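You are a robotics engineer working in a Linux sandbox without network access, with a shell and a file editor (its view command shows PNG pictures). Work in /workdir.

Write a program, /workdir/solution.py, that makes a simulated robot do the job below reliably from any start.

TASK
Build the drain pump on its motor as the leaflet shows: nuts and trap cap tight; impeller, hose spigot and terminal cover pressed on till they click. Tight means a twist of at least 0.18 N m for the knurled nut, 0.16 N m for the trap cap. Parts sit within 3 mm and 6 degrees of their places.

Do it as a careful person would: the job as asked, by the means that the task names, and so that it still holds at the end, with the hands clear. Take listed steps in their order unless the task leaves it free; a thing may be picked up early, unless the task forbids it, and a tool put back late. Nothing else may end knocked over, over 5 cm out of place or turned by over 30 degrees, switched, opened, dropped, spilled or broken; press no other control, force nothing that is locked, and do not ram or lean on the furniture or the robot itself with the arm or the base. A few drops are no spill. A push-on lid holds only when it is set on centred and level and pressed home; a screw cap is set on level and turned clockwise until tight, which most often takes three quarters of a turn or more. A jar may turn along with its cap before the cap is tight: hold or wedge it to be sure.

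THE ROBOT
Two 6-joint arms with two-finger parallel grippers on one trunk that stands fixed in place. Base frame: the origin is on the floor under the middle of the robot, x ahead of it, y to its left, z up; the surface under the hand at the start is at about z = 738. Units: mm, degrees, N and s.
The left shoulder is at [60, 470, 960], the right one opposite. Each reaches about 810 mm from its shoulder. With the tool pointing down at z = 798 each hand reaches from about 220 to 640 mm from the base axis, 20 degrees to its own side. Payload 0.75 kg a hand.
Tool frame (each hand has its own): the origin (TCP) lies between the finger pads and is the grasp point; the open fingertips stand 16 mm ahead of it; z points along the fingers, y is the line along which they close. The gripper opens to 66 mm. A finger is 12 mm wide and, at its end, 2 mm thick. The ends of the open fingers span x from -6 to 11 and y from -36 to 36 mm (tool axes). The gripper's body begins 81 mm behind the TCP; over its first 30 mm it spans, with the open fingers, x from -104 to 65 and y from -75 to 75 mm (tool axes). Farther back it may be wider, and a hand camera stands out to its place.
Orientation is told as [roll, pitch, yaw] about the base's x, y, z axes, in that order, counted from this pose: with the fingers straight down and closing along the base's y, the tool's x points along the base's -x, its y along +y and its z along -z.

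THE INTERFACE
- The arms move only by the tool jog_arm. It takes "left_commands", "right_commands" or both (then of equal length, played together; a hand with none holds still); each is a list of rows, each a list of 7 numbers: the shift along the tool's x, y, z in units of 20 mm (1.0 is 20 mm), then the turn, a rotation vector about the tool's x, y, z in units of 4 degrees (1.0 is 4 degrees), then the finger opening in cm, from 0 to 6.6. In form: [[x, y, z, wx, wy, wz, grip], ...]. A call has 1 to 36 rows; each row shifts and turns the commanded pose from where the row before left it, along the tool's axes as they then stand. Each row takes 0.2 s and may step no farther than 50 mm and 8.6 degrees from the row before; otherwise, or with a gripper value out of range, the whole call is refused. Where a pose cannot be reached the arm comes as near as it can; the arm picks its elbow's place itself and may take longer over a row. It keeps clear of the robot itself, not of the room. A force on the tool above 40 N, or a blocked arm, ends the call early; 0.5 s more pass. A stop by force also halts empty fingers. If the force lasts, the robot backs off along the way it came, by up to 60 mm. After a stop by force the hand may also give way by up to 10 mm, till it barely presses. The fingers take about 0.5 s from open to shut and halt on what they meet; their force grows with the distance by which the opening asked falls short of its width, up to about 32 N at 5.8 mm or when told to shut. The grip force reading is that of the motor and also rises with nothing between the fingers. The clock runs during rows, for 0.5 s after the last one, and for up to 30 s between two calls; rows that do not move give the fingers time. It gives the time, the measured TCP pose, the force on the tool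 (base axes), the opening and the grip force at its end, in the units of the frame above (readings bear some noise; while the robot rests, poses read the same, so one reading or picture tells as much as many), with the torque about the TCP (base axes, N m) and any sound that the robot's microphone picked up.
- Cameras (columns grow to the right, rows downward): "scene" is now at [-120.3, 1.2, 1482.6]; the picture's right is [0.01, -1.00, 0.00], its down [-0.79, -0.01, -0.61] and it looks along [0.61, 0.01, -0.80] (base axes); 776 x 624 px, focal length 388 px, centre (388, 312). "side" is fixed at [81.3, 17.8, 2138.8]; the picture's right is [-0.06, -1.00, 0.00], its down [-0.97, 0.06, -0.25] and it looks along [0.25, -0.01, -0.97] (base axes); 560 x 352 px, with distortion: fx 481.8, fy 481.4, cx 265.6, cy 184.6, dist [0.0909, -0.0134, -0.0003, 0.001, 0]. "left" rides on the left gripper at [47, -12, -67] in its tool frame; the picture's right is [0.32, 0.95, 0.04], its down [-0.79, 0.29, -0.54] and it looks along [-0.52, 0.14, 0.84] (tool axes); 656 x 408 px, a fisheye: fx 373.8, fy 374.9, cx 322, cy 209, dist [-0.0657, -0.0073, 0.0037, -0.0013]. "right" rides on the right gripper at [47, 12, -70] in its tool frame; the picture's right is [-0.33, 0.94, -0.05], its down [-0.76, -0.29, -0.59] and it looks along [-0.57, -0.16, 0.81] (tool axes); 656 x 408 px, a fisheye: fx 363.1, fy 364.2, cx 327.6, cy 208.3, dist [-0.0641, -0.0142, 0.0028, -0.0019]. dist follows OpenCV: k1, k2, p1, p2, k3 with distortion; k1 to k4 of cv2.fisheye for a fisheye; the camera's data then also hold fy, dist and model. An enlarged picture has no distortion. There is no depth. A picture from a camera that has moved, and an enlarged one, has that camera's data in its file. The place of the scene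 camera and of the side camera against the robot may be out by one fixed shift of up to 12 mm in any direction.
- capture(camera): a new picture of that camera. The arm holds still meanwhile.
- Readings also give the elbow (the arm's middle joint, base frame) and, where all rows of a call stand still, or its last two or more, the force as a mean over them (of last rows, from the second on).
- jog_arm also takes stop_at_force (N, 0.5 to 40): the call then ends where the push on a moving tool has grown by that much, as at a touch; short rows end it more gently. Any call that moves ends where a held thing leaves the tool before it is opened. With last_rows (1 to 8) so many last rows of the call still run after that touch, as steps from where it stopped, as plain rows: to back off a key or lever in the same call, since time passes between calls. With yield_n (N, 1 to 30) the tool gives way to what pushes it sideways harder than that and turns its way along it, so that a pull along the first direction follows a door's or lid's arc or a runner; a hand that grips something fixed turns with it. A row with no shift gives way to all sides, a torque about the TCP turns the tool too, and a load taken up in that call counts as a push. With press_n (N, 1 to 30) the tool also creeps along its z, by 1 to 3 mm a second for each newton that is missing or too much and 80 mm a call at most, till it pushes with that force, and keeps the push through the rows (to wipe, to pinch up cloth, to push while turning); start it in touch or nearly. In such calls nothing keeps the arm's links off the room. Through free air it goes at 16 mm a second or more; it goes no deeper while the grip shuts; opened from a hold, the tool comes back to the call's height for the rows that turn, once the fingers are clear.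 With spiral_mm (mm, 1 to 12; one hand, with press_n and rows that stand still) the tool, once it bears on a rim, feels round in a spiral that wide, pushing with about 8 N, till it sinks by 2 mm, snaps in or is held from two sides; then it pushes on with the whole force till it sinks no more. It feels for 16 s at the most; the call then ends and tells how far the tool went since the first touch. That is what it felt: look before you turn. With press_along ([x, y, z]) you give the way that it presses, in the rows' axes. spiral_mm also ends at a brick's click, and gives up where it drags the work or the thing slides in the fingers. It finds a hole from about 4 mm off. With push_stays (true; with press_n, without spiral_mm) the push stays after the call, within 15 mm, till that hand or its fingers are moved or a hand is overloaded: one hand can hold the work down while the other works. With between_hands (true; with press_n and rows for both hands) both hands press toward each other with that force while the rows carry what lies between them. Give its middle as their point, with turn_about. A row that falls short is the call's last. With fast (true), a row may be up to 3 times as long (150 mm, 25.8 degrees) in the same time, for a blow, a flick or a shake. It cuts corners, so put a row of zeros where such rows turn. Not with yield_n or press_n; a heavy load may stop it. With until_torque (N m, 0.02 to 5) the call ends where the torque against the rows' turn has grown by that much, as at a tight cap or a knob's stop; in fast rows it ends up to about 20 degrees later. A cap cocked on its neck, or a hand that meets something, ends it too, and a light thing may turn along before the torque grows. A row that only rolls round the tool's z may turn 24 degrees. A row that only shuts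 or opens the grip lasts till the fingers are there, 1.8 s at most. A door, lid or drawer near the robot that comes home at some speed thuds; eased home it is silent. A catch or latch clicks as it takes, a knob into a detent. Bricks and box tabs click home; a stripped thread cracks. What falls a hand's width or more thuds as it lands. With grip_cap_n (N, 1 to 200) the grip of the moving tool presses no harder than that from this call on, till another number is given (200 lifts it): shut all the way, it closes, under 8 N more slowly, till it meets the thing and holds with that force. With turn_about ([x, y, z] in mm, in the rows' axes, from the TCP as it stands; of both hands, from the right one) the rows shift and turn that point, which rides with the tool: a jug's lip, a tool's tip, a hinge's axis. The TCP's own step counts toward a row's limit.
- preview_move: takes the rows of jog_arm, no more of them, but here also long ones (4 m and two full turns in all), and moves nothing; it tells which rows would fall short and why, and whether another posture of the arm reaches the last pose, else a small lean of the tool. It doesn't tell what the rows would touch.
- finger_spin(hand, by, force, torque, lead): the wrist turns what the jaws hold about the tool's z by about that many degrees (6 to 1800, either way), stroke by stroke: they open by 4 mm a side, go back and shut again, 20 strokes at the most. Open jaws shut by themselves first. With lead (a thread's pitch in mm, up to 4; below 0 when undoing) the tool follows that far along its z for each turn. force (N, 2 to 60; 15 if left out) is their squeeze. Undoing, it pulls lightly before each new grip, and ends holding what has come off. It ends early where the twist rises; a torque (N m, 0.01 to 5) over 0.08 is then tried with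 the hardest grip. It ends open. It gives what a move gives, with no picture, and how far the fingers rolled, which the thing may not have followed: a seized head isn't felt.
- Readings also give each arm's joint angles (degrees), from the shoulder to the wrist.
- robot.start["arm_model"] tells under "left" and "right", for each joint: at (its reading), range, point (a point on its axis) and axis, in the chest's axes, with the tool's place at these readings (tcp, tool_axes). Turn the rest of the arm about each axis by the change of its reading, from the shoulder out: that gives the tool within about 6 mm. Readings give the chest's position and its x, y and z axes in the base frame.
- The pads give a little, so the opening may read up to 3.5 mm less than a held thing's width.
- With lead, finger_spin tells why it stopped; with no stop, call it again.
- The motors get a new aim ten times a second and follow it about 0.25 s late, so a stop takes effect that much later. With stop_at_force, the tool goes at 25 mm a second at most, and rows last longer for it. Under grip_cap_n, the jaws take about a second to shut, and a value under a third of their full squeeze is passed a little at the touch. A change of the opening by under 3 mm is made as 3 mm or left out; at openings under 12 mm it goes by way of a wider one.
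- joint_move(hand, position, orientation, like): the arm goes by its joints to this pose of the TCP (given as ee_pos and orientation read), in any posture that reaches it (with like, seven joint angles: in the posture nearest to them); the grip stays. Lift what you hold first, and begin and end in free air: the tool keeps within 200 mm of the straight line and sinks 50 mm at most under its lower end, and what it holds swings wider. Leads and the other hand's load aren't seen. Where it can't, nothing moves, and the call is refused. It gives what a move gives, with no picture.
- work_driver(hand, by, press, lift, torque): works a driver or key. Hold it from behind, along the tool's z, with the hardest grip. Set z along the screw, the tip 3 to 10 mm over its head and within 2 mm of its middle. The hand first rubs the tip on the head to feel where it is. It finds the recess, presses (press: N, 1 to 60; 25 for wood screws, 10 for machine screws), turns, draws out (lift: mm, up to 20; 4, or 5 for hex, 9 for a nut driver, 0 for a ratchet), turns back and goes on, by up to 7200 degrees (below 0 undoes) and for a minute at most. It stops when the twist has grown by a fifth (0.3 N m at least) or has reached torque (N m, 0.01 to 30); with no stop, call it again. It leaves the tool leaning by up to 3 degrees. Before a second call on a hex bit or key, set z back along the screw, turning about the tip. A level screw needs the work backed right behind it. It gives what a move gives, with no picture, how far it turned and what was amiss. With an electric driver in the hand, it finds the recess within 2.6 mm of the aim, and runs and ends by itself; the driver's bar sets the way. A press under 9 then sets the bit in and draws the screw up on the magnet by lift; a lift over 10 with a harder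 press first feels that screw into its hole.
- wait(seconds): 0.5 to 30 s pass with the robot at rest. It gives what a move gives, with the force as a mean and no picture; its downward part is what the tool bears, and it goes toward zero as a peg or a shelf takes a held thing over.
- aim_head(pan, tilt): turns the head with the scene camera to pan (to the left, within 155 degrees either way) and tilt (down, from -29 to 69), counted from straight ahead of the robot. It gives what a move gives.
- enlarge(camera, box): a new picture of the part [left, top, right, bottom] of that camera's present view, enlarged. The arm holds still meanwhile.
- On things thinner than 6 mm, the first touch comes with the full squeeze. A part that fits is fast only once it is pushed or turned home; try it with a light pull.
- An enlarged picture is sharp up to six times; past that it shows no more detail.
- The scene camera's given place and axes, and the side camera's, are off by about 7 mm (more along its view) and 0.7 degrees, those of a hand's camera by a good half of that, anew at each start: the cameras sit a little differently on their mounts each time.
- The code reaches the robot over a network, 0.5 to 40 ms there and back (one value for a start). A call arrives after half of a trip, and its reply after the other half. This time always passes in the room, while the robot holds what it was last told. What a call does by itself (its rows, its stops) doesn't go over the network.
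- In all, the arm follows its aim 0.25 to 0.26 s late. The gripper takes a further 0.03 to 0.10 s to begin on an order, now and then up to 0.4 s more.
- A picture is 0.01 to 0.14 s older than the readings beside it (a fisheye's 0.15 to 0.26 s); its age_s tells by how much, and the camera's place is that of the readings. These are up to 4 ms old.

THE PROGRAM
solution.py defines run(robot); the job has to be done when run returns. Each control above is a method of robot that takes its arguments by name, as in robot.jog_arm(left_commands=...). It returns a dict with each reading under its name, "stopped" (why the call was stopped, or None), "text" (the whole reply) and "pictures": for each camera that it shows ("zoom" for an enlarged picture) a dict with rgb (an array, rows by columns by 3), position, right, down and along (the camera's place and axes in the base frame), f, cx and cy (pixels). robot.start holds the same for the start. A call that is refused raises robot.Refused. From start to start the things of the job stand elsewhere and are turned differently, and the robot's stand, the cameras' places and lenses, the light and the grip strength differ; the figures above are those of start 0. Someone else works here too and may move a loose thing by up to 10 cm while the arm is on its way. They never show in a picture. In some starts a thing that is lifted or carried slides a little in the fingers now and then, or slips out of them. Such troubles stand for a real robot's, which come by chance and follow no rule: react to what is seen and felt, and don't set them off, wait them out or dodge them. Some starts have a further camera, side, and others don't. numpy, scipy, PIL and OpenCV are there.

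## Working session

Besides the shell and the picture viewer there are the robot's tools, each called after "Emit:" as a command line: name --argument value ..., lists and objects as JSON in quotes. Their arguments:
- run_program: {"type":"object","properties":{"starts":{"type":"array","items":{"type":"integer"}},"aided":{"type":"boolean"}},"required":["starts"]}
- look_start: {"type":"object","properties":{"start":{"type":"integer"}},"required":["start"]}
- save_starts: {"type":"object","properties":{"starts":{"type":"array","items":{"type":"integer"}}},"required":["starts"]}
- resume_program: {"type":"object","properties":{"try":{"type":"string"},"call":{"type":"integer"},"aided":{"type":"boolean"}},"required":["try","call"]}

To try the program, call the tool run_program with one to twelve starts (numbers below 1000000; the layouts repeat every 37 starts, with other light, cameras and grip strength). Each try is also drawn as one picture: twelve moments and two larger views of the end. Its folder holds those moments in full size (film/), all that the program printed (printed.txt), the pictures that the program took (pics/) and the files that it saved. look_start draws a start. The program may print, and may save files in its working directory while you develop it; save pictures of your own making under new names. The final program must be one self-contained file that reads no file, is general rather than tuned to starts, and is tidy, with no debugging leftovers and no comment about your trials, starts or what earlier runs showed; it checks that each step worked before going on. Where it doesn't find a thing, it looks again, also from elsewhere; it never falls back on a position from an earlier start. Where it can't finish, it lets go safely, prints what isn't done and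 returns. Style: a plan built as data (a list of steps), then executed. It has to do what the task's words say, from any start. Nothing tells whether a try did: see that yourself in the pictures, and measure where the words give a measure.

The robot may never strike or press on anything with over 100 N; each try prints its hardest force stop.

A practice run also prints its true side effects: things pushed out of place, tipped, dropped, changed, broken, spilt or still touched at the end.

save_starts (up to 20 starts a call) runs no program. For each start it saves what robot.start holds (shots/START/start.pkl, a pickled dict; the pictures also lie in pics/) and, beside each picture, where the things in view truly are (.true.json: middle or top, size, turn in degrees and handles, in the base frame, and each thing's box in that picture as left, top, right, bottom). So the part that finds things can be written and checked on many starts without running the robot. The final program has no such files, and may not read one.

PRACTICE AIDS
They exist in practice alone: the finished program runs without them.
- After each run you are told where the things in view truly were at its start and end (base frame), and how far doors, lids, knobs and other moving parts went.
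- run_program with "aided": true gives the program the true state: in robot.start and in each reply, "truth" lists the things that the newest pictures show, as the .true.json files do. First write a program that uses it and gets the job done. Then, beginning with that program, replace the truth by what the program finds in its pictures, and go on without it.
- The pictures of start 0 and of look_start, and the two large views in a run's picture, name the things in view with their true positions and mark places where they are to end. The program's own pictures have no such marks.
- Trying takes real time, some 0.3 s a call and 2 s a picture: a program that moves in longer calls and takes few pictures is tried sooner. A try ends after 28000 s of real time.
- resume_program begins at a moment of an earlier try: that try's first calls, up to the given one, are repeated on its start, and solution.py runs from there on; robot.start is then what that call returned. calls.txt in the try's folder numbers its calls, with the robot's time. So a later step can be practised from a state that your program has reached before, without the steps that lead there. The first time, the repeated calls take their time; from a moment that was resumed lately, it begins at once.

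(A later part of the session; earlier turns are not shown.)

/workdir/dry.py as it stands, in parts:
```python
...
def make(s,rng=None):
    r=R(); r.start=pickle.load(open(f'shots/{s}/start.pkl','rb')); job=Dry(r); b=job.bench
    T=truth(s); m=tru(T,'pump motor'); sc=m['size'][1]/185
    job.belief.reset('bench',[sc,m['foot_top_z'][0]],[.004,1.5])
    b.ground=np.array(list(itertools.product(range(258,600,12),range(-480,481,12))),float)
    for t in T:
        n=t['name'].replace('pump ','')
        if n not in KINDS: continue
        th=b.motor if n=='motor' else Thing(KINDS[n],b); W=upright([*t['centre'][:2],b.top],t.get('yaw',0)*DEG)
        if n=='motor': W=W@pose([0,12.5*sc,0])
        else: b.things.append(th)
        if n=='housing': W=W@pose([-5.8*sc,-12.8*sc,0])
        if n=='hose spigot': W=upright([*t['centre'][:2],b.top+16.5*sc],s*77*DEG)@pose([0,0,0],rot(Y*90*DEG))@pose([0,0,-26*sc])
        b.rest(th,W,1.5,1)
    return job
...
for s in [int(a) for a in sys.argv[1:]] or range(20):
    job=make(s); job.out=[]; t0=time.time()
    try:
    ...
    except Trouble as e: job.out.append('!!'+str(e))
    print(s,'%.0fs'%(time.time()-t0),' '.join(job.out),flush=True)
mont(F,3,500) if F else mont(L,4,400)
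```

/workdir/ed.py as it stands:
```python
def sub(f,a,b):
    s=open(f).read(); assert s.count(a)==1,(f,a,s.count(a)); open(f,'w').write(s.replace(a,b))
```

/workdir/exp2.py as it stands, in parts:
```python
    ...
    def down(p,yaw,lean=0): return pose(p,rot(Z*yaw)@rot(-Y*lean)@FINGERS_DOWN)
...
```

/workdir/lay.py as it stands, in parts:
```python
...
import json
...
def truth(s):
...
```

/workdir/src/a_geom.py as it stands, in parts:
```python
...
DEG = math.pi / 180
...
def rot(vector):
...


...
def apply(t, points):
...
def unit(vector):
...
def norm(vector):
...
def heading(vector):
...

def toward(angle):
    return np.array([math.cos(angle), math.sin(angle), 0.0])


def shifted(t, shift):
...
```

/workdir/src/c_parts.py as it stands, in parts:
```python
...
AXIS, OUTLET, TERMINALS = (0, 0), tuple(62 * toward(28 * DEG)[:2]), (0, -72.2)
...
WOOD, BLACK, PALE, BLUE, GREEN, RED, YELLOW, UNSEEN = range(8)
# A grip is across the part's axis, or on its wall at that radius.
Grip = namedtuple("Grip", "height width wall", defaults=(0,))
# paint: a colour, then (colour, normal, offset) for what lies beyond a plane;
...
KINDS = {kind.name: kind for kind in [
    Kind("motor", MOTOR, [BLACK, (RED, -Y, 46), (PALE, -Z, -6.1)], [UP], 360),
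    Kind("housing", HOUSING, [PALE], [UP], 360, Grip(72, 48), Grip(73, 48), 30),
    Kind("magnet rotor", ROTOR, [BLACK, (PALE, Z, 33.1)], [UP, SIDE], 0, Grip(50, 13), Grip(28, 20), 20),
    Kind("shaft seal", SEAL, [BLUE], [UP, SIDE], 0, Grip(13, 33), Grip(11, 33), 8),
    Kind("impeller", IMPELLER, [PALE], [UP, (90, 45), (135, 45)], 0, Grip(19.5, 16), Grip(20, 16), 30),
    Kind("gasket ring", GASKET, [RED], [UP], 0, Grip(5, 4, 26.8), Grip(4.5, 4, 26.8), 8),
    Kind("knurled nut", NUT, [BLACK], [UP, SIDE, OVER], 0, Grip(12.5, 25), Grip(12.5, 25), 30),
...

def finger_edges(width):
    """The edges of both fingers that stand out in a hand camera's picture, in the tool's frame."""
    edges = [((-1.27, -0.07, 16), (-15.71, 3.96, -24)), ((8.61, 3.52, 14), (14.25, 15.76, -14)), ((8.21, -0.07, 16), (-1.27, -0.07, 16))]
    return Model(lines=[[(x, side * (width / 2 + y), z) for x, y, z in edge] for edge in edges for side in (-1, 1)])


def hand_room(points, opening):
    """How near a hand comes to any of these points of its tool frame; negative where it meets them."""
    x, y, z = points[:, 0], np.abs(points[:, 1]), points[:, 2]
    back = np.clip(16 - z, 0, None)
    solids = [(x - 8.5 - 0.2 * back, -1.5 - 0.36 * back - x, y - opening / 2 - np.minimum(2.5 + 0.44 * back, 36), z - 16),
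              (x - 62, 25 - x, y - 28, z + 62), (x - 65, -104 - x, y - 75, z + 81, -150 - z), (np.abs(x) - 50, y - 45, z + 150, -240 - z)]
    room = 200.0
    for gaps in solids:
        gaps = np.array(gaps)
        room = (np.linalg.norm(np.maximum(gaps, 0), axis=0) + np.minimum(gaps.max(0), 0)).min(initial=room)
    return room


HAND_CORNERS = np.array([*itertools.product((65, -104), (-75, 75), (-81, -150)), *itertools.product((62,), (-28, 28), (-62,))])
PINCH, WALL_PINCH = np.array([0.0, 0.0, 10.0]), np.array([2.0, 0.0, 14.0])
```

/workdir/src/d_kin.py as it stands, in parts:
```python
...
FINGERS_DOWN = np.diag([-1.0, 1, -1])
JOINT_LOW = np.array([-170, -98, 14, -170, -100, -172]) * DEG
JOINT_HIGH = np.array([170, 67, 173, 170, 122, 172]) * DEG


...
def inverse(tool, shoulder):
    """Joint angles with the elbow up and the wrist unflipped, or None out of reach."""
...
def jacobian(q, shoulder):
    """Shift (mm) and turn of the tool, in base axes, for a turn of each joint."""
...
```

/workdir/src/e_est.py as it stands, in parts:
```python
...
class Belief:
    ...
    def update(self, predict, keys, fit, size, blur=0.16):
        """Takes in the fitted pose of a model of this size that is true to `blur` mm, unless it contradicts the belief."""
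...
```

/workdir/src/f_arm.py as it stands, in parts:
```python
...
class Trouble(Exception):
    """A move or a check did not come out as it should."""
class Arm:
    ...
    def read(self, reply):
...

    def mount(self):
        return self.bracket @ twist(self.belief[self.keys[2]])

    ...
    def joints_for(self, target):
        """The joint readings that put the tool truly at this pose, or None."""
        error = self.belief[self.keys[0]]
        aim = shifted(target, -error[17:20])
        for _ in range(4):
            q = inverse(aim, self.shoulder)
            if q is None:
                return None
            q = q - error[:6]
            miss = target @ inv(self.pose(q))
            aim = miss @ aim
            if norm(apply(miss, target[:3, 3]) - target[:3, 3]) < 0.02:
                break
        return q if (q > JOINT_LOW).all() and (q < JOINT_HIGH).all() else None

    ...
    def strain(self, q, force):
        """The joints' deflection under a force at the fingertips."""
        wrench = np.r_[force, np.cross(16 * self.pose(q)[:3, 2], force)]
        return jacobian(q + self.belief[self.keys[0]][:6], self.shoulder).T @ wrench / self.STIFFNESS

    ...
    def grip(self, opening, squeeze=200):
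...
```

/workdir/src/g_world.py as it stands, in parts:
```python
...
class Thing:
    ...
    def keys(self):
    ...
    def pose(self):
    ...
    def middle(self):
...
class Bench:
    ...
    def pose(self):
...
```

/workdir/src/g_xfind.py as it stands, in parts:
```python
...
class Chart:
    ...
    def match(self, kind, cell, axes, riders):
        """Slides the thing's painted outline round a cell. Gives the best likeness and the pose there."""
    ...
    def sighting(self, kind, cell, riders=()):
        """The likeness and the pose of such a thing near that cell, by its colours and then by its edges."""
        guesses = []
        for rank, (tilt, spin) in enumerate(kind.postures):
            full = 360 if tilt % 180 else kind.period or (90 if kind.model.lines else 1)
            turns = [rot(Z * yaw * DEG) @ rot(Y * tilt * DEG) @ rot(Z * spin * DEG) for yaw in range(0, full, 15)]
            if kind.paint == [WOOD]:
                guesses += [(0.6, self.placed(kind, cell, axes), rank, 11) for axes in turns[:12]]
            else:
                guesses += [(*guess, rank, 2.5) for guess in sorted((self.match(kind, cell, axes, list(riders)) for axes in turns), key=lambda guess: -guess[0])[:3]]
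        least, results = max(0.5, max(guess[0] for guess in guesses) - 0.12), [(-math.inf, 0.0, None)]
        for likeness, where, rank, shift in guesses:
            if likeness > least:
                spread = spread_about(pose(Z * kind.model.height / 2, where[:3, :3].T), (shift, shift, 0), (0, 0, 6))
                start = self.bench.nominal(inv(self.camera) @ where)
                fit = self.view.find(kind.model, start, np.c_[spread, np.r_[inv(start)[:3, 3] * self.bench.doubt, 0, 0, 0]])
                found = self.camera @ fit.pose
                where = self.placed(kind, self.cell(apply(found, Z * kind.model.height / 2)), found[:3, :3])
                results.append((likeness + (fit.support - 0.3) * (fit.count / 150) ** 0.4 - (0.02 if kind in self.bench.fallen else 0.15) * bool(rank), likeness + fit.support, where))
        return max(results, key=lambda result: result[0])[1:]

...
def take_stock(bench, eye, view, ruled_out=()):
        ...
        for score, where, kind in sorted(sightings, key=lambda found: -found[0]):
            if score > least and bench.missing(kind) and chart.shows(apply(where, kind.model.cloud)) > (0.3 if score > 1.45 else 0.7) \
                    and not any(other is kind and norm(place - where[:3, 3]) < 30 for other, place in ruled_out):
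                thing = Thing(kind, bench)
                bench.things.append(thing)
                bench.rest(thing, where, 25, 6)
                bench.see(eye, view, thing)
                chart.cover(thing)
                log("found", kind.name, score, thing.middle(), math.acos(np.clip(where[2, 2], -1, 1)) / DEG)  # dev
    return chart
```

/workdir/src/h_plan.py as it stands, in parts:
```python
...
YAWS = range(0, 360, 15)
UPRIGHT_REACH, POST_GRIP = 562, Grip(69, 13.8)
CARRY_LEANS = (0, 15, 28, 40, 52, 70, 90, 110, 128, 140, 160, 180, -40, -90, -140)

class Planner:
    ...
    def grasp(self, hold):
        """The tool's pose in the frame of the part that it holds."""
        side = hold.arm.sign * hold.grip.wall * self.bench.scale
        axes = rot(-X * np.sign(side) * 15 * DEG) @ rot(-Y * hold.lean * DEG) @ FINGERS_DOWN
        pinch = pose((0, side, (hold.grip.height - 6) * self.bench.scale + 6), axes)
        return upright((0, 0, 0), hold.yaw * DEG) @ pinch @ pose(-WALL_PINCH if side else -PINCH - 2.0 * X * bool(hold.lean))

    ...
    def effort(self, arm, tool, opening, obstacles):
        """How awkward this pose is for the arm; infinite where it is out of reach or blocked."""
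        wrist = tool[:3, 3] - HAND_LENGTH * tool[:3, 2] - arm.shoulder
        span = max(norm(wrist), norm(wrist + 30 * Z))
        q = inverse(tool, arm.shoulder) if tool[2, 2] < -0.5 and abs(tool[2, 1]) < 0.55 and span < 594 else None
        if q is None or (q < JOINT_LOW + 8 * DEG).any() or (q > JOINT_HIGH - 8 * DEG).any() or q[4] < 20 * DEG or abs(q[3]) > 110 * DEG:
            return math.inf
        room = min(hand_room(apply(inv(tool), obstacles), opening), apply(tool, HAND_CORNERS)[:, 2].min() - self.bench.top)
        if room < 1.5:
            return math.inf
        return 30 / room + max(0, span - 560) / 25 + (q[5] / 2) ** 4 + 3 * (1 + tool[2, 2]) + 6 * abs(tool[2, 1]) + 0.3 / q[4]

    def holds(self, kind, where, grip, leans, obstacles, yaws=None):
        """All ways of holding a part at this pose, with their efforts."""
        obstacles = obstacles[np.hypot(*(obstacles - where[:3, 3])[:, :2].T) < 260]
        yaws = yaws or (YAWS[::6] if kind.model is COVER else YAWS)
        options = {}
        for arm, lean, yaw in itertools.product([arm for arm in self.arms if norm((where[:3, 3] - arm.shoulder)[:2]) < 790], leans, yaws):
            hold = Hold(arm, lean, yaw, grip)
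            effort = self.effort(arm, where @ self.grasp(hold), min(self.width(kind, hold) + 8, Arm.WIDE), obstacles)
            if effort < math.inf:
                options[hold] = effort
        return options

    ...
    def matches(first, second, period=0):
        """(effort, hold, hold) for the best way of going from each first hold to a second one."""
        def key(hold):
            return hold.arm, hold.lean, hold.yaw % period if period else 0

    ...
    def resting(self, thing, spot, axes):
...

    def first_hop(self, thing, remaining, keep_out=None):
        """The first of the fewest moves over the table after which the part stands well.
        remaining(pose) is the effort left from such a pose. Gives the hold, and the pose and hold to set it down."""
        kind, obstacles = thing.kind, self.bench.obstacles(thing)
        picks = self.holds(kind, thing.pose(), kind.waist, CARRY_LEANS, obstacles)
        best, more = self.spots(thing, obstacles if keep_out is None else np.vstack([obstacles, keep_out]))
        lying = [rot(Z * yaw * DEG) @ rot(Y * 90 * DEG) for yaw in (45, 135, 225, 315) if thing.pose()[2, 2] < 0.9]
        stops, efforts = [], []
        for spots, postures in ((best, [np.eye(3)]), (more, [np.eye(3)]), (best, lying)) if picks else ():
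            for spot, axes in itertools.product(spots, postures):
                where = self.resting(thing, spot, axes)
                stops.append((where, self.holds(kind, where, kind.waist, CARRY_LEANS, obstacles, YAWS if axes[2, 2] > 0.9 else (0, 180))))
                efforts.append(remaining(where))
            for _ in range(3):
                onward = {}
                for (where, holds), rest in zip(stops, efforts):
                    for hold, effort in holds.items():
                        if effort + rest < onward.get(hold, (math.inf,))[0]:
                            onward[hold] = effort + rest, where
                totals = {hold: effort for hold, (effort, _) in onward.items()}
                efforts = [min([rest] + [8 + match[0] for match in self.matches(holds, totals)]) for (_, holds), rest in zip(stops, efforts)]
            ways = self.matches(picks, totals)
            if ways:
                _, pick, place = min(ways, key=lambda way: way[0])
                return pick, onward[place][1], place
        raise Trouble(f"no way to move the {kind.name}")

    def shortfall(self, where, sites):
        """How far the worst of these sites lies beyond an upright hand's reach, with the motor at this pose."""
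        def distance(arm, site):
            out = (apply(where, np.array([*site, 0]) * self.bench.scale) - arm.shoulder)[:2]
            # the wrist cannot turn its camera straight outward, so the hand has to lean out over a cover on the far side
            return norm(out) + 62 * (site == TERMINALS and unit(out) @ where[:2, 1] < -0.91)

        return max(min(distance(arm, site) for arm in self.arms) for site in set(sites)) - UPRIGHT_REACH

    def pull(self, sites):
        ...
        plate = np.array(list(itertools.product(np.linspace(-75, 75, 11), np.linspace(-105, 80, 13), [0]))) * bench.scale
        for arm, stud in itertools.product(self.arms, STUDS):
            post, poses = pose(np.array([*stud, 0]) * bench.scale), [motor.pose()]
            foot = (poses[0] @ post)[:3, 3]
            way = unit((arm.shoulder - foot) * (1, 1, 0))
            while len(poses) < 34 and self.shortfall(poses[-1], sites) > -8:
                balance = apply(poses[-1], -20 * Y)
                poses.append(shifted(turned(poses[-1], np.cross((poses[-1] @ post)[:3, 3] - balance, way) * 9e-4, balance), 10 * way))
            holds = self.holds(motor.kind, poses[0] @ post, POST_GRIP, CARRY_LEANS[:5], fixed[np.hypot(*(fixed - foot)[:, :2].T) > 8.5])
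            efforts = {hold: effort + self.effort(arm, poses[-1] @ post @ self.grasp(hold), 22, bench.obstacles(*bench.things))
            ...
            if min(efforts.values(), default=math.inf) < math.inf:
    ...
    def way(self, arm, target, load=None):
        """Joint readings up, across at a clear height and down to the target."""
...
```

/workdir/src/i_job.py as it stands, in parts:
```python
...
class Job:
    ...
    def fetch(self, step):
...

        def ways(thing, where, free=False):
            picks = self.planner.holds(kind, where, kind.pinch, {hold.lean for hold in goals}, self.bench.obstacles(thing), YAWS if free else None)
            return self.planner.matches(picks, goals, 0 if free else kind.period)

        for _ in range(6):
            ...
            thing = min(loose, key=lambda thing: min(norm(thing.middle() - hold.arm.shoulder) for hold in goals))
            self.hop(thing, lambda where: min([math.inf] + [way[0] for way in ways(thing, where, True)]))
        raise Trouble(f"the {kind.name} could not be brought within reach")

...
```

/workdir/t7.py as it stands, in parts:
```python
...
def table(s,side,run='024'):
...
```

View /workdir/tmp/g.png

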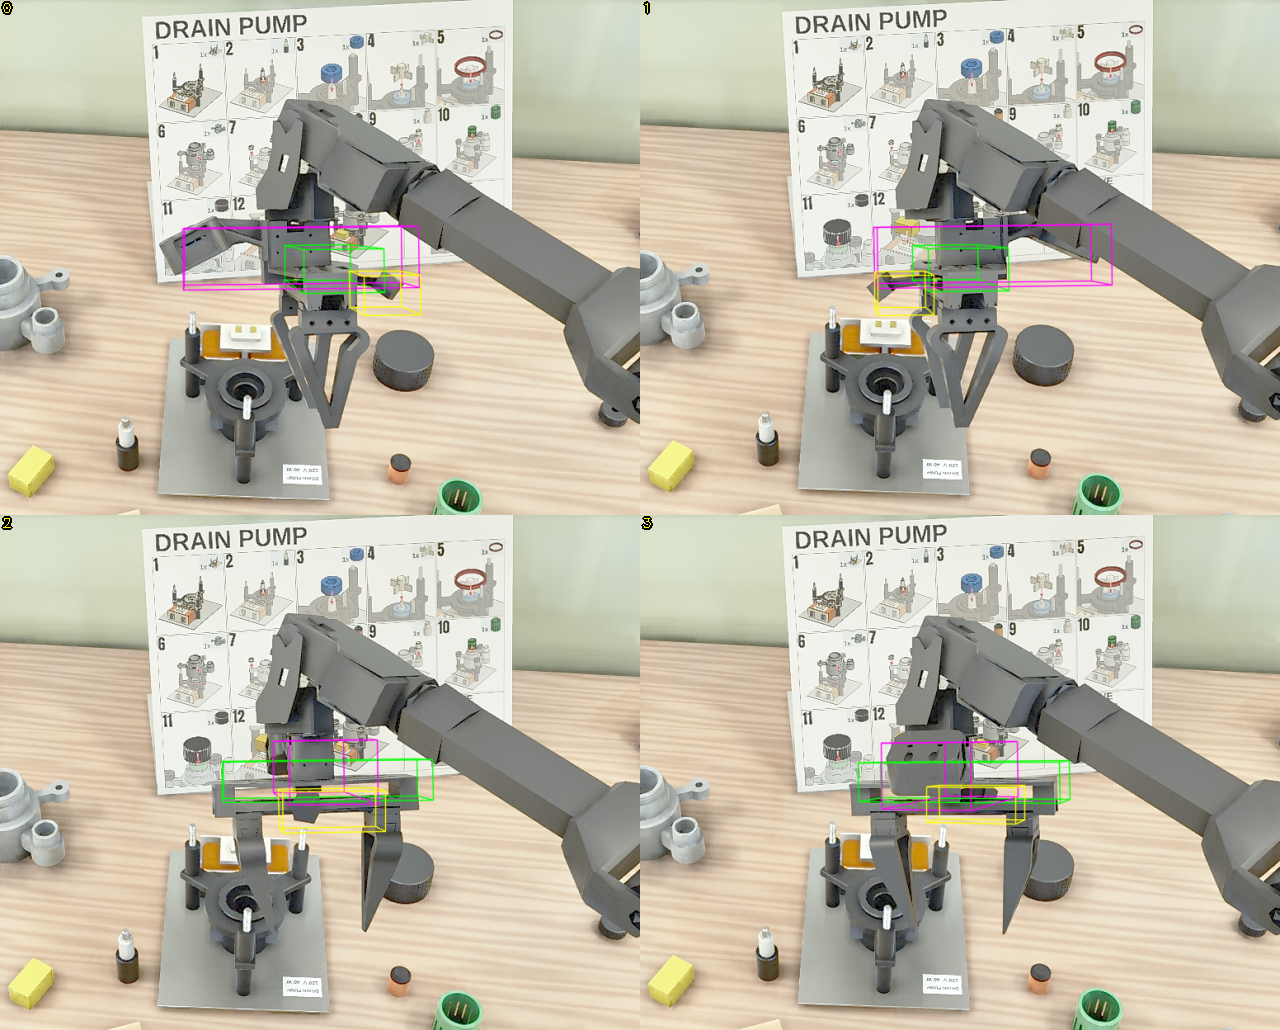

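```bash
cd /workdir && python - <<'E'
from ed import sub
f='src/c_parts.py'
sub(f,'''    solids = [(x - 8.5 - 0.2 * back, -1.5 - 0.36 * back - x, y - opening / 2 - np.minimum(2.5 + 0.44 * back, 36), z - 16),
              (x - 62, 25 - x, y - 28, z + 62), (x - 65, -104 - x, y - 75, z + 81, -150 - z), (np.abs(x) - 50, y - 45, z + 150, -240 - z)]
''','''    solids = [(x - 8.5 - 0.25 * back, -1.5 - 0.4 * back - x, y - opening / 2 - np.minimum(2.5 + 0.44 * back, 30), z - 16, -81 - z)]
    solids += [(x0 - x, x - x1, y - half, z0 - z, z - z1) for x0, x1, half, z0, z1 in HAND_BOXES]
''')
sub(f,"back = np.clip(16 - z, 0, None)","back = np.clip(16 - z, 0, 75)")
sub(f,'''HAND_CORNERS = np.array([*itertools.product((65, -104), (-75, 75), (-81, -150)), *itertools.product((62,), (-28, 28), (-62,))])
PINCH, WALL_PINCH = np.array([0.0, 0.0, 10.0]), np.array([2.0, 0.0, 14.0])
''','')
sub(f,'''def finger_edges(width):''','''# ---------------------------------------------------------------- the hand, in the tool's frame

# rail, hand camera, body with the spare camera mount, wrist: (x0, x1, half width, z0, z1)
HAND_BOXES = [(-30, 24, 77, -110, -79), (20, 64, 26, -92, -67), (-118, 24, 29, -150, -98), (-42, 42, 42, -240, -150)]
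HAND_CORNERS = np.array([(x, y, z1) for x0, x1, half, _, z1 in HAND_BOXES for x in (x0, x1) for y in (-half, half)])
PINCH, WALL_PINCH = np.array([0.0, 0.0, 10.0]), np.array([2.0, 0.0, 14.0])


def finger_edges(width):''')
s=open(f).read(); open(f,'w').write(s.rstrip('\n')+'\n')
sub(f,'''# A grip is across the part's axis, or on its wall at that radius.
Grip = namedtuple("Grip", "height width wall", defaults=(0,))''','''# A grip is across the part's axis, or on its wall at that radius; a cant of 90 degrees takes it by its ends.
Grip = namedtuple("Grip", "height width wall cant", defaults=(0, 0))''')
sub(f,"Grip(5, 4, 26.8), Grip(4.5, 4, 26.8)","Grip(5, 4, 26.8, 15), Grip(4.5, 4, 26.8, 15)")
f='src/h_plan.py'
sub(f,"rot(-X * np.sign(side) * 15 * DEG)","rot(-X * hold.arm.sign * hold.grip.cant * DEG)")
sub(f,"return hold.arm, hold.lean, hold.yaw % period if period else 0","return hold._replace(yaw=hold.yaw % period if period else 0)")
sub(f,'''        if room < 1.5:
''','''        if room < 1.5 or apply(tool, 14 * Z)[2] - abs(tool[2, 1]) * opening / 2 < self.bench.top + 1:
''')
s=open(f).read()
i=s.index('    def first_hop'); j=s.index('    def shortfall')
s=s[:i]+'''    def carry_holds(self, kind, where, obstacles):
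        """All ways of holding a part at this pose to move it over the table."""
        if kind.waist.wall:
            return self.holds(kind, where, kind.waist, (0, 15, 28, 40), obstacles)
        holds = self.holds(kind, where, kind.waist, CARRY_LEANS, obstacles)
        if abs(where[2, 2]) < 0.2 and kind.model.height < 55 and not kind.model.lines:
            for cant in (-90, 90):
                ends = self.holds(kind, where, Grip(kind.model.height / 2, kind.model.height, 0, cant), (0,), obstacles)
                holds.update({hold: effort + 6 for hold, effort in ends.items()})
        return holds

    def first_hop(self, thing, remaining, keep_out=None):
        """The first of the fewest moves over the table after which the part stands well.
        remaining(pose) is the effort left from such a pose. Gives the hold, and the pose and hold to set it down."""
        kind, obstacles = thing.kind, self.bench.obstacles(thing)
        picks, period = self.carry_holds(kind, thing.pose(), obstacles), kind.period % 360
        best, more = self.spots(thing, obstacles if keep_out is None else np.vstack([obstacles, keep_out]))
        standing = [rot(Z * yaw * DEG) for yaw in range(0, period or 1, 30)]
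        lying = [rot(Z * yaw * DEG) @ rot(Y * 90 * DEG) for yaw in (45, 135, 225, 315) if thing.pose()[2, 2] < 0.9]
        stops, efforts = [], []
        for spots, postures in ((best, standing), (more, standing), (best, lying)) if picks else ():
            for spot, axes in itertools.product(spots, postures):
                where = self.resting(thing, spot, axes)
                stops.append((where, {hold: effort for hold, effort in self.carry_holds(kind, where, obstacles).items() if effort < 8}))
                efforts.append(remaining(where) if axes[2, 2] > 0.9 or keep_out is not None else math.inf)
            for _ in range(3):
                onward = {}
                for (where, holds), rest in zip(stops, efforts):
                    for hold, effort in holds.items():
                        if effort + rest < onward.get(hold, (math.inf,))[0]:
                            onward[hold] = effort + rest, where
                totals = {hold: effort for hold, (effort, _) in onward.items()}
                efforts = [min([rest] + [8 + match[0] for match in self.matches(holds, totals, period)]) for (_, holds), rest in zip(stops, efforts)]
            ways = self.matches(picks, totals, period)
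            if ways:
                _, pick, place = min(ways, key=lambda way: way[0])
                return pick, onward[place][1], place
        raise Trouble(f"no way to move the {kind.name}")

'''+s[j:]
open(f,'w').write(s)
sub(f,'''            return norm(out) + 62 * (site == TERMINALS and unit(out) @ where[:2, 1] < -0.91)
''','''            return norm(out) + 62 * (site == AXIS or site == TERMINALS and unit(out) @ where[:2, 1] < -0.91)
''')
sub(f,'''            # the wrist cannot turn its camera straight outward, so the hand has to lean out over a cover on the far side
''','''            # The axis keeps well inside, which leaves room to pass parts between the hands.
            # The wrist cannot turn its camera straight outward, so the hand leans out over a cover on the far side.
''')
f='src/i_job.py'
sub(f,'''        def ways(thing, where, free=False):
            picks = self.planner.holds(kind, where, kind.pinch, {hold.lean for hold in goals}, self.bench.obstacles(thing), YAWS if free else None)
            return self.planner.matches(picks, goals, 0 if free else kind.period)
''','''        def ways(thing, where):
            picks = self.planner.holds(kind, where, kind.pinch, {hold.lean for hold in goals}, self.bench.obstacles(thing))
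            return self.planner.matches(picks, goals, kind.period)
''')
sub(f,"ways(thing, where, True)","ways(thing, where)")
sub('dry.py','''    T=truth(s); m=tru''','''    T=truth(s)
    if rng:
        S=[t for t in T if t['name'] in KINDS and t['name'] not in('gasket ring','rotor block','trap cap')]
        for t,c in zip(S,rng.permutation([t['centre'] for t in S])): t['centre']=list(c+rng.normal(0,4,3)); t['yaw']=rng.uniform(0,360)
        tru(T,'pump motor')['yaw']+=180*rng.integers(2)+rng.uniform(-8,8); tru(T,'pump housing')['yaw']+=180*rng.integers(2)
        s=rng.uniform(0,99)
    m=tru''')
sub('dry.py','job=make(s);','job=make(s%20,np.random.default_rng(s) if s>19 else None);')
sub('dry.py',"    print(s,'%.0fs'","    if len(sys.argv)<9 or '!!' in str(job.out) or 'PULLl' in str(job.out): print(s,'%.0fs'")
E
export OMP_NUM_THREADS=1 OPENBLAS_NUM_THREADS=1; python dry.py $(seq 20 49) > tmp/a.txt & python dry.py $(seq 0 19) $(seq 50 59); wait; cat tmp/a.txt
```

```text
7 4s PULLl100,lean0,rot6,c369 |rot L |sea L |imp L |rin L |hou L |nut L |nut r0 L |nut r0 L |val r0 L |spi r52 L |str r0 L |cap r-40 L |cov r15 L20
10 9s l0 l0 l0 PULLl110,lean15,rot26,c191 |rot L |sea L |imp l15 L |rin L |hou L |nut L |nut L |nut L |val L |spi r110 r52 L |str r0 L |cap r0 L |cov r0 L-20
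11 4s l0 l0 l0 PULLl150,lean15,rot-26,c232 |rot L |sea L |imp r0 L |rin L |hou L |nut L |nut L |nut r0 L |val r0 L |spi r-40 L |str L28 |cap r0 L |cov R20
16 7s r0 r0 r0 PULLr280,lean28,rot7,c334 |rot l0 R |sea R15 |imp l0 R |rin l0 R |hou L40 |nut R |nut R |nut l0 R |val R |spi picks0 !!no way to move the hose spigot |str R |cap R |cov r28 R-20
17 3s PULLl20,lean0,rot-3,c55 |rot L |sea R15 |imp R |rin L |hou L |nut L |nut l-40 L |nut r-40 L |val R15 |spi r52 L |str R15 |cap R |cov r40 L20
18 6s r0 r0 PULLr90,lean0,rot-8,c135 |rot L28 |sea picks0 !!no way to move the shaft seal |imp l0 R |rin l0 R |hou l0 R15 |nut R |nut R |nut l15 R |val R15 |spi l52 R |str R |cap R |cov R-20
50 4s l0 l52 l0 PULLl110,lean15,rot24,c188 |rot r0 L |sea L |imp L |rin L |hou L |nut L |nut L |nut r15 L |val r0 L |spi L |str L15 |cap r0 L |cov L-20
56 11s r0 r0 r0 PULLr280,lean28,rot5,c330 |rot l0 R |sea R15 |imp l0 R |rin l0 R |hou L40 |nut R |nut R |nut picks0 !!no way to move the knurled nut |val L28 |spi r110 l-40 R |str R |cap R |cov R-20
57 8s PULLl20,lean0,rot-3,c55 |rot R |sea R15 |imp r15 R |rin L |hou L |nut R |nut L |nut r0 l28 L |val L |spi r90 r-40 R |str R15 |cap R |cov L-20
58 4s r0 r0 PULLr90,lean0,rot-10,c138 |rot R |sea l0 R15 |imp R |rin l0 R |hou L28 |nut R |nut R |nut l0 R |val l0 R |spi r52 R |str L28 |cap R |cov picks0 !!no way to move the terminal cover
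26 4s PULLl60,lean0,rot15,c117 |rot R15 |sea R15 |imp r15 l28 L |rin L |hou L |nut l40 L |nut r0 l28 L |nut R |val R28 |spi r52 l28 L |str R15 |cap L |cov l28 R20
27 5s PULLl100,lean0,rot3,c132 |rot r0 L |sea L |imp r15 L |rin L |hou L |nut r0 L |nut r0 L |nut r0 L |val L |spi l-40 L |str L |cap r-40 L |cov r0 L20
28 9s r0 PULLr70,lean0,rot11,c119 |rot R15 |sea R15 |imp R |rin l0 R |hou l15 l0 l0 l0 l0 l0 !!the housing could not be brought within reach |nut R |nut R |nut R |val R15 |spi r90 l-40 R |str l0 R |cap R |cov R-20
30 9s l0 l0 l0 PULLl110,lean15,rot26,c193 |rot L |sea L |imp L |rin L |hou L |nut L |nut r15 L |nut r0 L |val L |spi l110 l52 L |str r0 L |cap r0 L |cov L-20
32 1s PULLr90,lean0,rot-18,c154 picks0 !!no way to move the terminal cover
36 8s r52 r0 r0 PULLr280,lean28,rot11,c344 |rot R |sea l0 R15 |imp r15 R |rin l0 R |hou l28 R28 |nut R |nut R |nut r15 R |val picks0 !!no way to move the check valve |spi R |str l0 R |cap R |cov l0 R-20
37 2s PULLl20,lean0,rot-3,c55 |rot L |sea R15 |imp R |rin L |hou L |nut R |nut L |nut r-40 L |val R15 |spi r52 R |str L |cap R |cov L-20
38 8s r0 r0 r0 PULLr90,lean0,rot-7,c131 |rot R |sea l0 R15 |imp R |rin l0 R |hou l0 R15 |nut R |nut R |nut l0 R |val l15 R |spi l52 R |str picks0 !!no way to move the coin strainer |cap R |cov R12
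45 2s r0 PULLr120,lean0,rot13,c173 |rot R15 |sea R |imp R |rin L |hou L28 |nut L |nut R |nut l0 R |val R |spi l52 R |str R |cap R |cov picks0 !!no way to move the terminal cover
46 3s PULLl60,lean0,rot18,c122 |rot R15 |sea R15 |imp L |rin L |hou L |nut r0 l28 L |nut r0 l28 L |nut R |val R28 |spi r-40 l28 L |str R15 |cap L |cov R20
```

```bash
cd /workdir && cat > d2.py <<'E'
s=open('dry.py').read(); exec(s[:s.index('L=[];F')])
for n,name in((56,'knurled nut'),(18,'shaft seal'),(16,'hose spigot'),(32,'terminal cover'),(45,'terminal cover')):
    job=make(n%20,np.random.default_rng(n) if n>19 else None); b=job.bench
    th=max([t for t in b.things if t.kind.name==name],key=lambda t:t.middle()[0])
    print(n,th.middle(),[round(norm((th.middle()-a.shoulder)[:2])) for a in job.arms],heading(th.pose()[:3,0])/DEG,job.arms[0].shoulder)
    print('  free',[(h.arm.side[0],h.lean,h.yaw,h.grip.cant) for h in job.planner.carry_holds(th.kind,th.pose(),b.obstacles(*b.things))])
a=job.arms[1]
for D in range(640,760,20):
    print(D,[(l,None if q is None else (round(q[4]/DEG),round(norm(T[:3,3]-200*T[:3,2]-a.shoulder)))) for l in(22,28,34,40,46,52) for T in [pose(a.shoulder*(1,1,0)+(D,0,750),rot(-Y*l*DEG)@FINGERS_DOWN)@pose(-PINCH)] for q in [inverse(T,a.shoulder)]])
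E
python d2.py
```

```text
56 [ 668.88 -118.01  748.39] [847, 703] -134.21284312583919 [ 59.9 470.1 959.9]
  free []
18 [612.   -37.   746.05] [750, 702] 0.0 [ 60. 470. 960.]
  free []
16 [ 670.   -121.    756.25] [849, 703] 152.00000000000006 [ 59.9 470.1 959.9]
  free []
32 [545.13   5.92 751.3 ] [672, 680] 97.97117747659595 [ 59.9 470.2 960. ]
  free []
45 [586.92  60.9  749.32] [667, 748] -99.60597720394843 [ 59.8 470.  960. ]
  free []
640 [(22, (44, 562)), (28, (33, 542)), (34, (22, 524)), (40, (11, 507)), (46, (1, 493)), (52, (9, 481))]
660 [(22, (50, 582)), (28, (37, 562)), (34, (26, 544)), (40, (15, 527)), (46, (4, 513)), (52, (6, 501))]
680 [(22, (60, 602)), (28, (43, 582)), (34, (31, 564)), (40, (19, 547)), (46, (8, 533)), (52, (2, 521))]
700 [(22, None), (28, (53, 602)), (34, (37, 584)), (40, (24, 567)), (46, (13, 553)), (52, (2, 541))]
720 [(22, None), (28, None), (34, (48, 604)), (40, (31, 587)), (46, (18, 573)), (52, (7, 560))]
740 [(22, None), (28, None), (34, None), (40, None), (46, (26, 592)), (52, (13, 580))]
```

```bash
cd /workdir && python - <<'E'
from ed import sub
sub('src/d_kin.py','np.array([170, 67, 173, 170, 122, 172]) * DEG\n','np.array([170, 69.5, 173, 170, 122, 172]) * DEG\nJOINT_MARGIN = np.array([8, 2, 8, 8, 8, 6]) * DEG\n')
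f='src/h_plan.py'
sub(f,'''        q = inverse(tool, arm.shoulder) if tool[2, 2] < -0.5 and abs(tool[2, 1]) < 0.55 and span < 594 else None
        if q is None or (q < JOINT_LOW + 8 * DEG).any() or (q > JOINT_HIGH - 8 * DEG).any() or q[4] < 20 * DEG or abs(q[3]) > 110 * DEG:
            return math.inf
''','''        if tool[2, 2] > -0.5 or abs(tool[2, 1]) > 0.55 or not 150 < span < 594:
            return math.inf
        q = inverse(tool, arm.shoulder) - arm.zeros()
        if (q < JOINT_LOW + JOINT_MARGIN).any() or (q > JOINT_HIGH - JOINT_MARGIN).any() or q[4] < 15 * DEG or abs(q[3]) > 110 * DEG:
            return math.inf
''')
sub(f,"+ 0.3 / q[4]","+ 0.15 / q[4] ** 2")
sub(f,"CARRY_LEANS = (0, 15, 28, 40, 52, 70, 90, 110, 128, 140, 160, 180, -40, -90, -140)","LEANS = (0, 15, 28, 34, 40, 46, 52)\nCARRY_LEANS = (*LEANS, 62, 75, 90, 105, 118, 128, 134, 140, 146, 160, 180, -40, -90, -140)")
sub(f,"CARRY_LEANS[:5]","LEANS")
sub(f,"(0, 15, 28, 40), obstacles)","LEANS, obstacles)")
sub(f,'''        for arm, lean, yaw in itertools.product([arm for arm in self.arms if norm((where[:3, 3] - arm.shoulder)[:2]) < 790], leans, yaws):
''','''        arms = [arm for arm in self.arms if norm((where[:3, 3] - arm.shoulder)[:2]) < 790]
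        leans = [lean for lean in leans if abs(abs(lean) - tilt(where)) < 60]
        for arm, lean, yaw in itertools.product(arms, leans, yaws):
''')
sub(f,"abs(where[2, 2]) < 0.2","abs(tilt(where) - 90) < 10")
sub(f,"if thing.pose()[2, 2] < 0.9","if tilt(thing.pose()) > 20")
sub(f,"if axes[2, 2] > 0.9 or","if tilt(axes) < 20 or")
sub('src/a_geom.py','''def toward(angle):''','''def tilt(t):
    """The angle in degrees between a pose's z and that of its frame."""
    return math.atan2(norm(t[:2, 2]), t[2, 2]) / DEG


def toward(angle):''')
f='src/g_xfind.py'
s=open(f).read().replace('(tilt, spin)','(tip, spin)').replace('tilt % 180','tip % 180').replace('Y * tilt *','Y * tip *').replace('math.acos(np.clip(where[2, 2], -1, 1)) / DEG','tilt(where)'); open(f,'w').write(s)
f='src/f_arm.py'
sub(f,'''    def mount(self):''','''    def zeros(self):
        return self.belief[self.keys[0]][:6]

    def mount(self):''')
sub(f,"jacobian(q + self.belief[self.keys[0]][:6],","jacobian(q + self.zeros(),")
sub(f,'''        error = self.belief[self.keys[0]]
        aim = shifted(target, -error[17:20])''','''        aim = shifted(target, -self.belief[self.keys[0]][17:20])''')
sub(f,"q - error[:6]","q - self.zeros()")
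sub('d2.py',"(round(q[4]/DEG),","(round(q[1]/DEG),round(q[4]/DEG),")
E
python d2.py
```

```text
56 [ 668.88 -118.01  748.39] [847, 703] -134.21284312583919 [ 59.9 470.1 959.9]
  free [('r', 40, 150, 0), ('r', 40, 165, 0), ('r', 40, 180, 0), ('r', 46, 150, 0), ('r', 46, 180, 0), ('r', 52, 135, 0), ('r', 52, 150, 0), ('r', 52, 180, 0), ('r', -40, 0, 0), ('r', -40, 330, 0)]
18 [612.   -37.   746.05] [750, 702] 0.0 [ 60. 470. 960.]
  free [('r', 40, 30, 0), ('r', 40, 45, 0), ('r', 46, 15, 0), ('r', 46, 30, 0), ('r', 46, 45, 0), ('r', 46, 60, 0), ('r', 52, 15, 0), ('r', 52, 60, 0), ('r', -40, 195, 0), ('r', -40, 210, 0), ('r', -40, 225, 0), ('r', -40, 240, 0)]
16 [ 670.   -121.    756.25] [849, 703] 152.00000000000006 [ 59.9 470.1 959.9]
  free [('r', 52, 330, 0), ('r', 62, 330, 0)]
32 [545.13   5.92 751.3 ] [672, 680] 97.97117747659595 [ 59.9 470.2 960. ]
  free [('l', 34, 180, 0), ('l', 40, 180, 0), ('l', 46, 180, 0), ('l', 52, 180, 0), ('l', -40, 0, 0), ('r', 40, 270, 0), ('r', 46, 270, 0), ('r', 52, 270, 0), ('r', -40, 90, 0)]
45 [586.92  60.9  749.32] [667, 748] -99.60597720394843 [ 59.8 470.  960. ]
  free [('l', 28, 90, 0), ('l', 34, 90, 0), ('l', 40, 90, 0), ('l', 46, 90, 0), ('l', 52, 90, 0), ('l', -40, 270, 0)]
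640 [(22, (59, 44, 562)), (28, (55, 33, 542)), (34, (53, 22, 524)), (40, (52, 11, 507)), (46, (51, 1, 493)), (52, (51, 9, 481))]
660 [(22, (64, 50, 582)), (28, (60, 37, 562)), (34, (57, 26, 544)), (40, (55, 15, 527)), (46, (54, 4, 513)), (52, (54, 6, 501))]
680 [(22, (74, 60, 602)), (28, (65, 43, 582)), (34, (61, 31, 564)), (40, (59, 19, 547)), (46, (58, 8, 533)), (52, (57, 2, 521))]
700 [(22, None), (28, (75, 53, 602)), (34, (67, 37, 584)), (40, (63, 24, 567)), (46, (62, 13, 553)), (52, (61, 2, 541))]
720 [(22, None), (28, None), (34, (77, 48, 604)), (40, (69, 31, 587)), (46, (66, 18, 573)), (52, (65, 7, 560))]
740 [(22, None), (28, None), (34, None), (40, None), (46, (73, 26, 592)), (52, (70, 13, 580))]
```

```bash
cd /workdir && sed -i 's/, kind.period % 360$/, kind.period/' src/h_plan.py && sed -i "s/ or 'PULLl' in str(job.out)//" dry.py && export OMP_NUM_THREADS=1 OPENBLAS_NUM_THREADS=1; python dry.py $(seq 20 69) > tmp/a.txt & python dry.py $(seq 0 19) $(seq 70 99); wait; cat tmp/a.txt; python -c "
from lay import *
print(sorted([round(max(min(math.hypot(t['centre'][0]-60,t['centre'][1]-y) for y in(470,-470)) for t in truth(s) if t['name'].replace('pump ','') in KINDS)) for s in range(20)]))"
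```

```text
58 5s r0 r0 PULLr90,lean0,rot-10,c137 |rot R |sea l0 R15 |imp R |rin l0 R |hou L28 |nut R |nut R |nut l0 R |val l0 R |spi r52 R |str L28 |cap R |cov picks0 !!no way to move the terminal cover
[572, 585, 595, 596, 597, 600, 621, 622, 625, 637, 641, 642, 661, 664, 665, 668, 672, 678, 702, 703]
```

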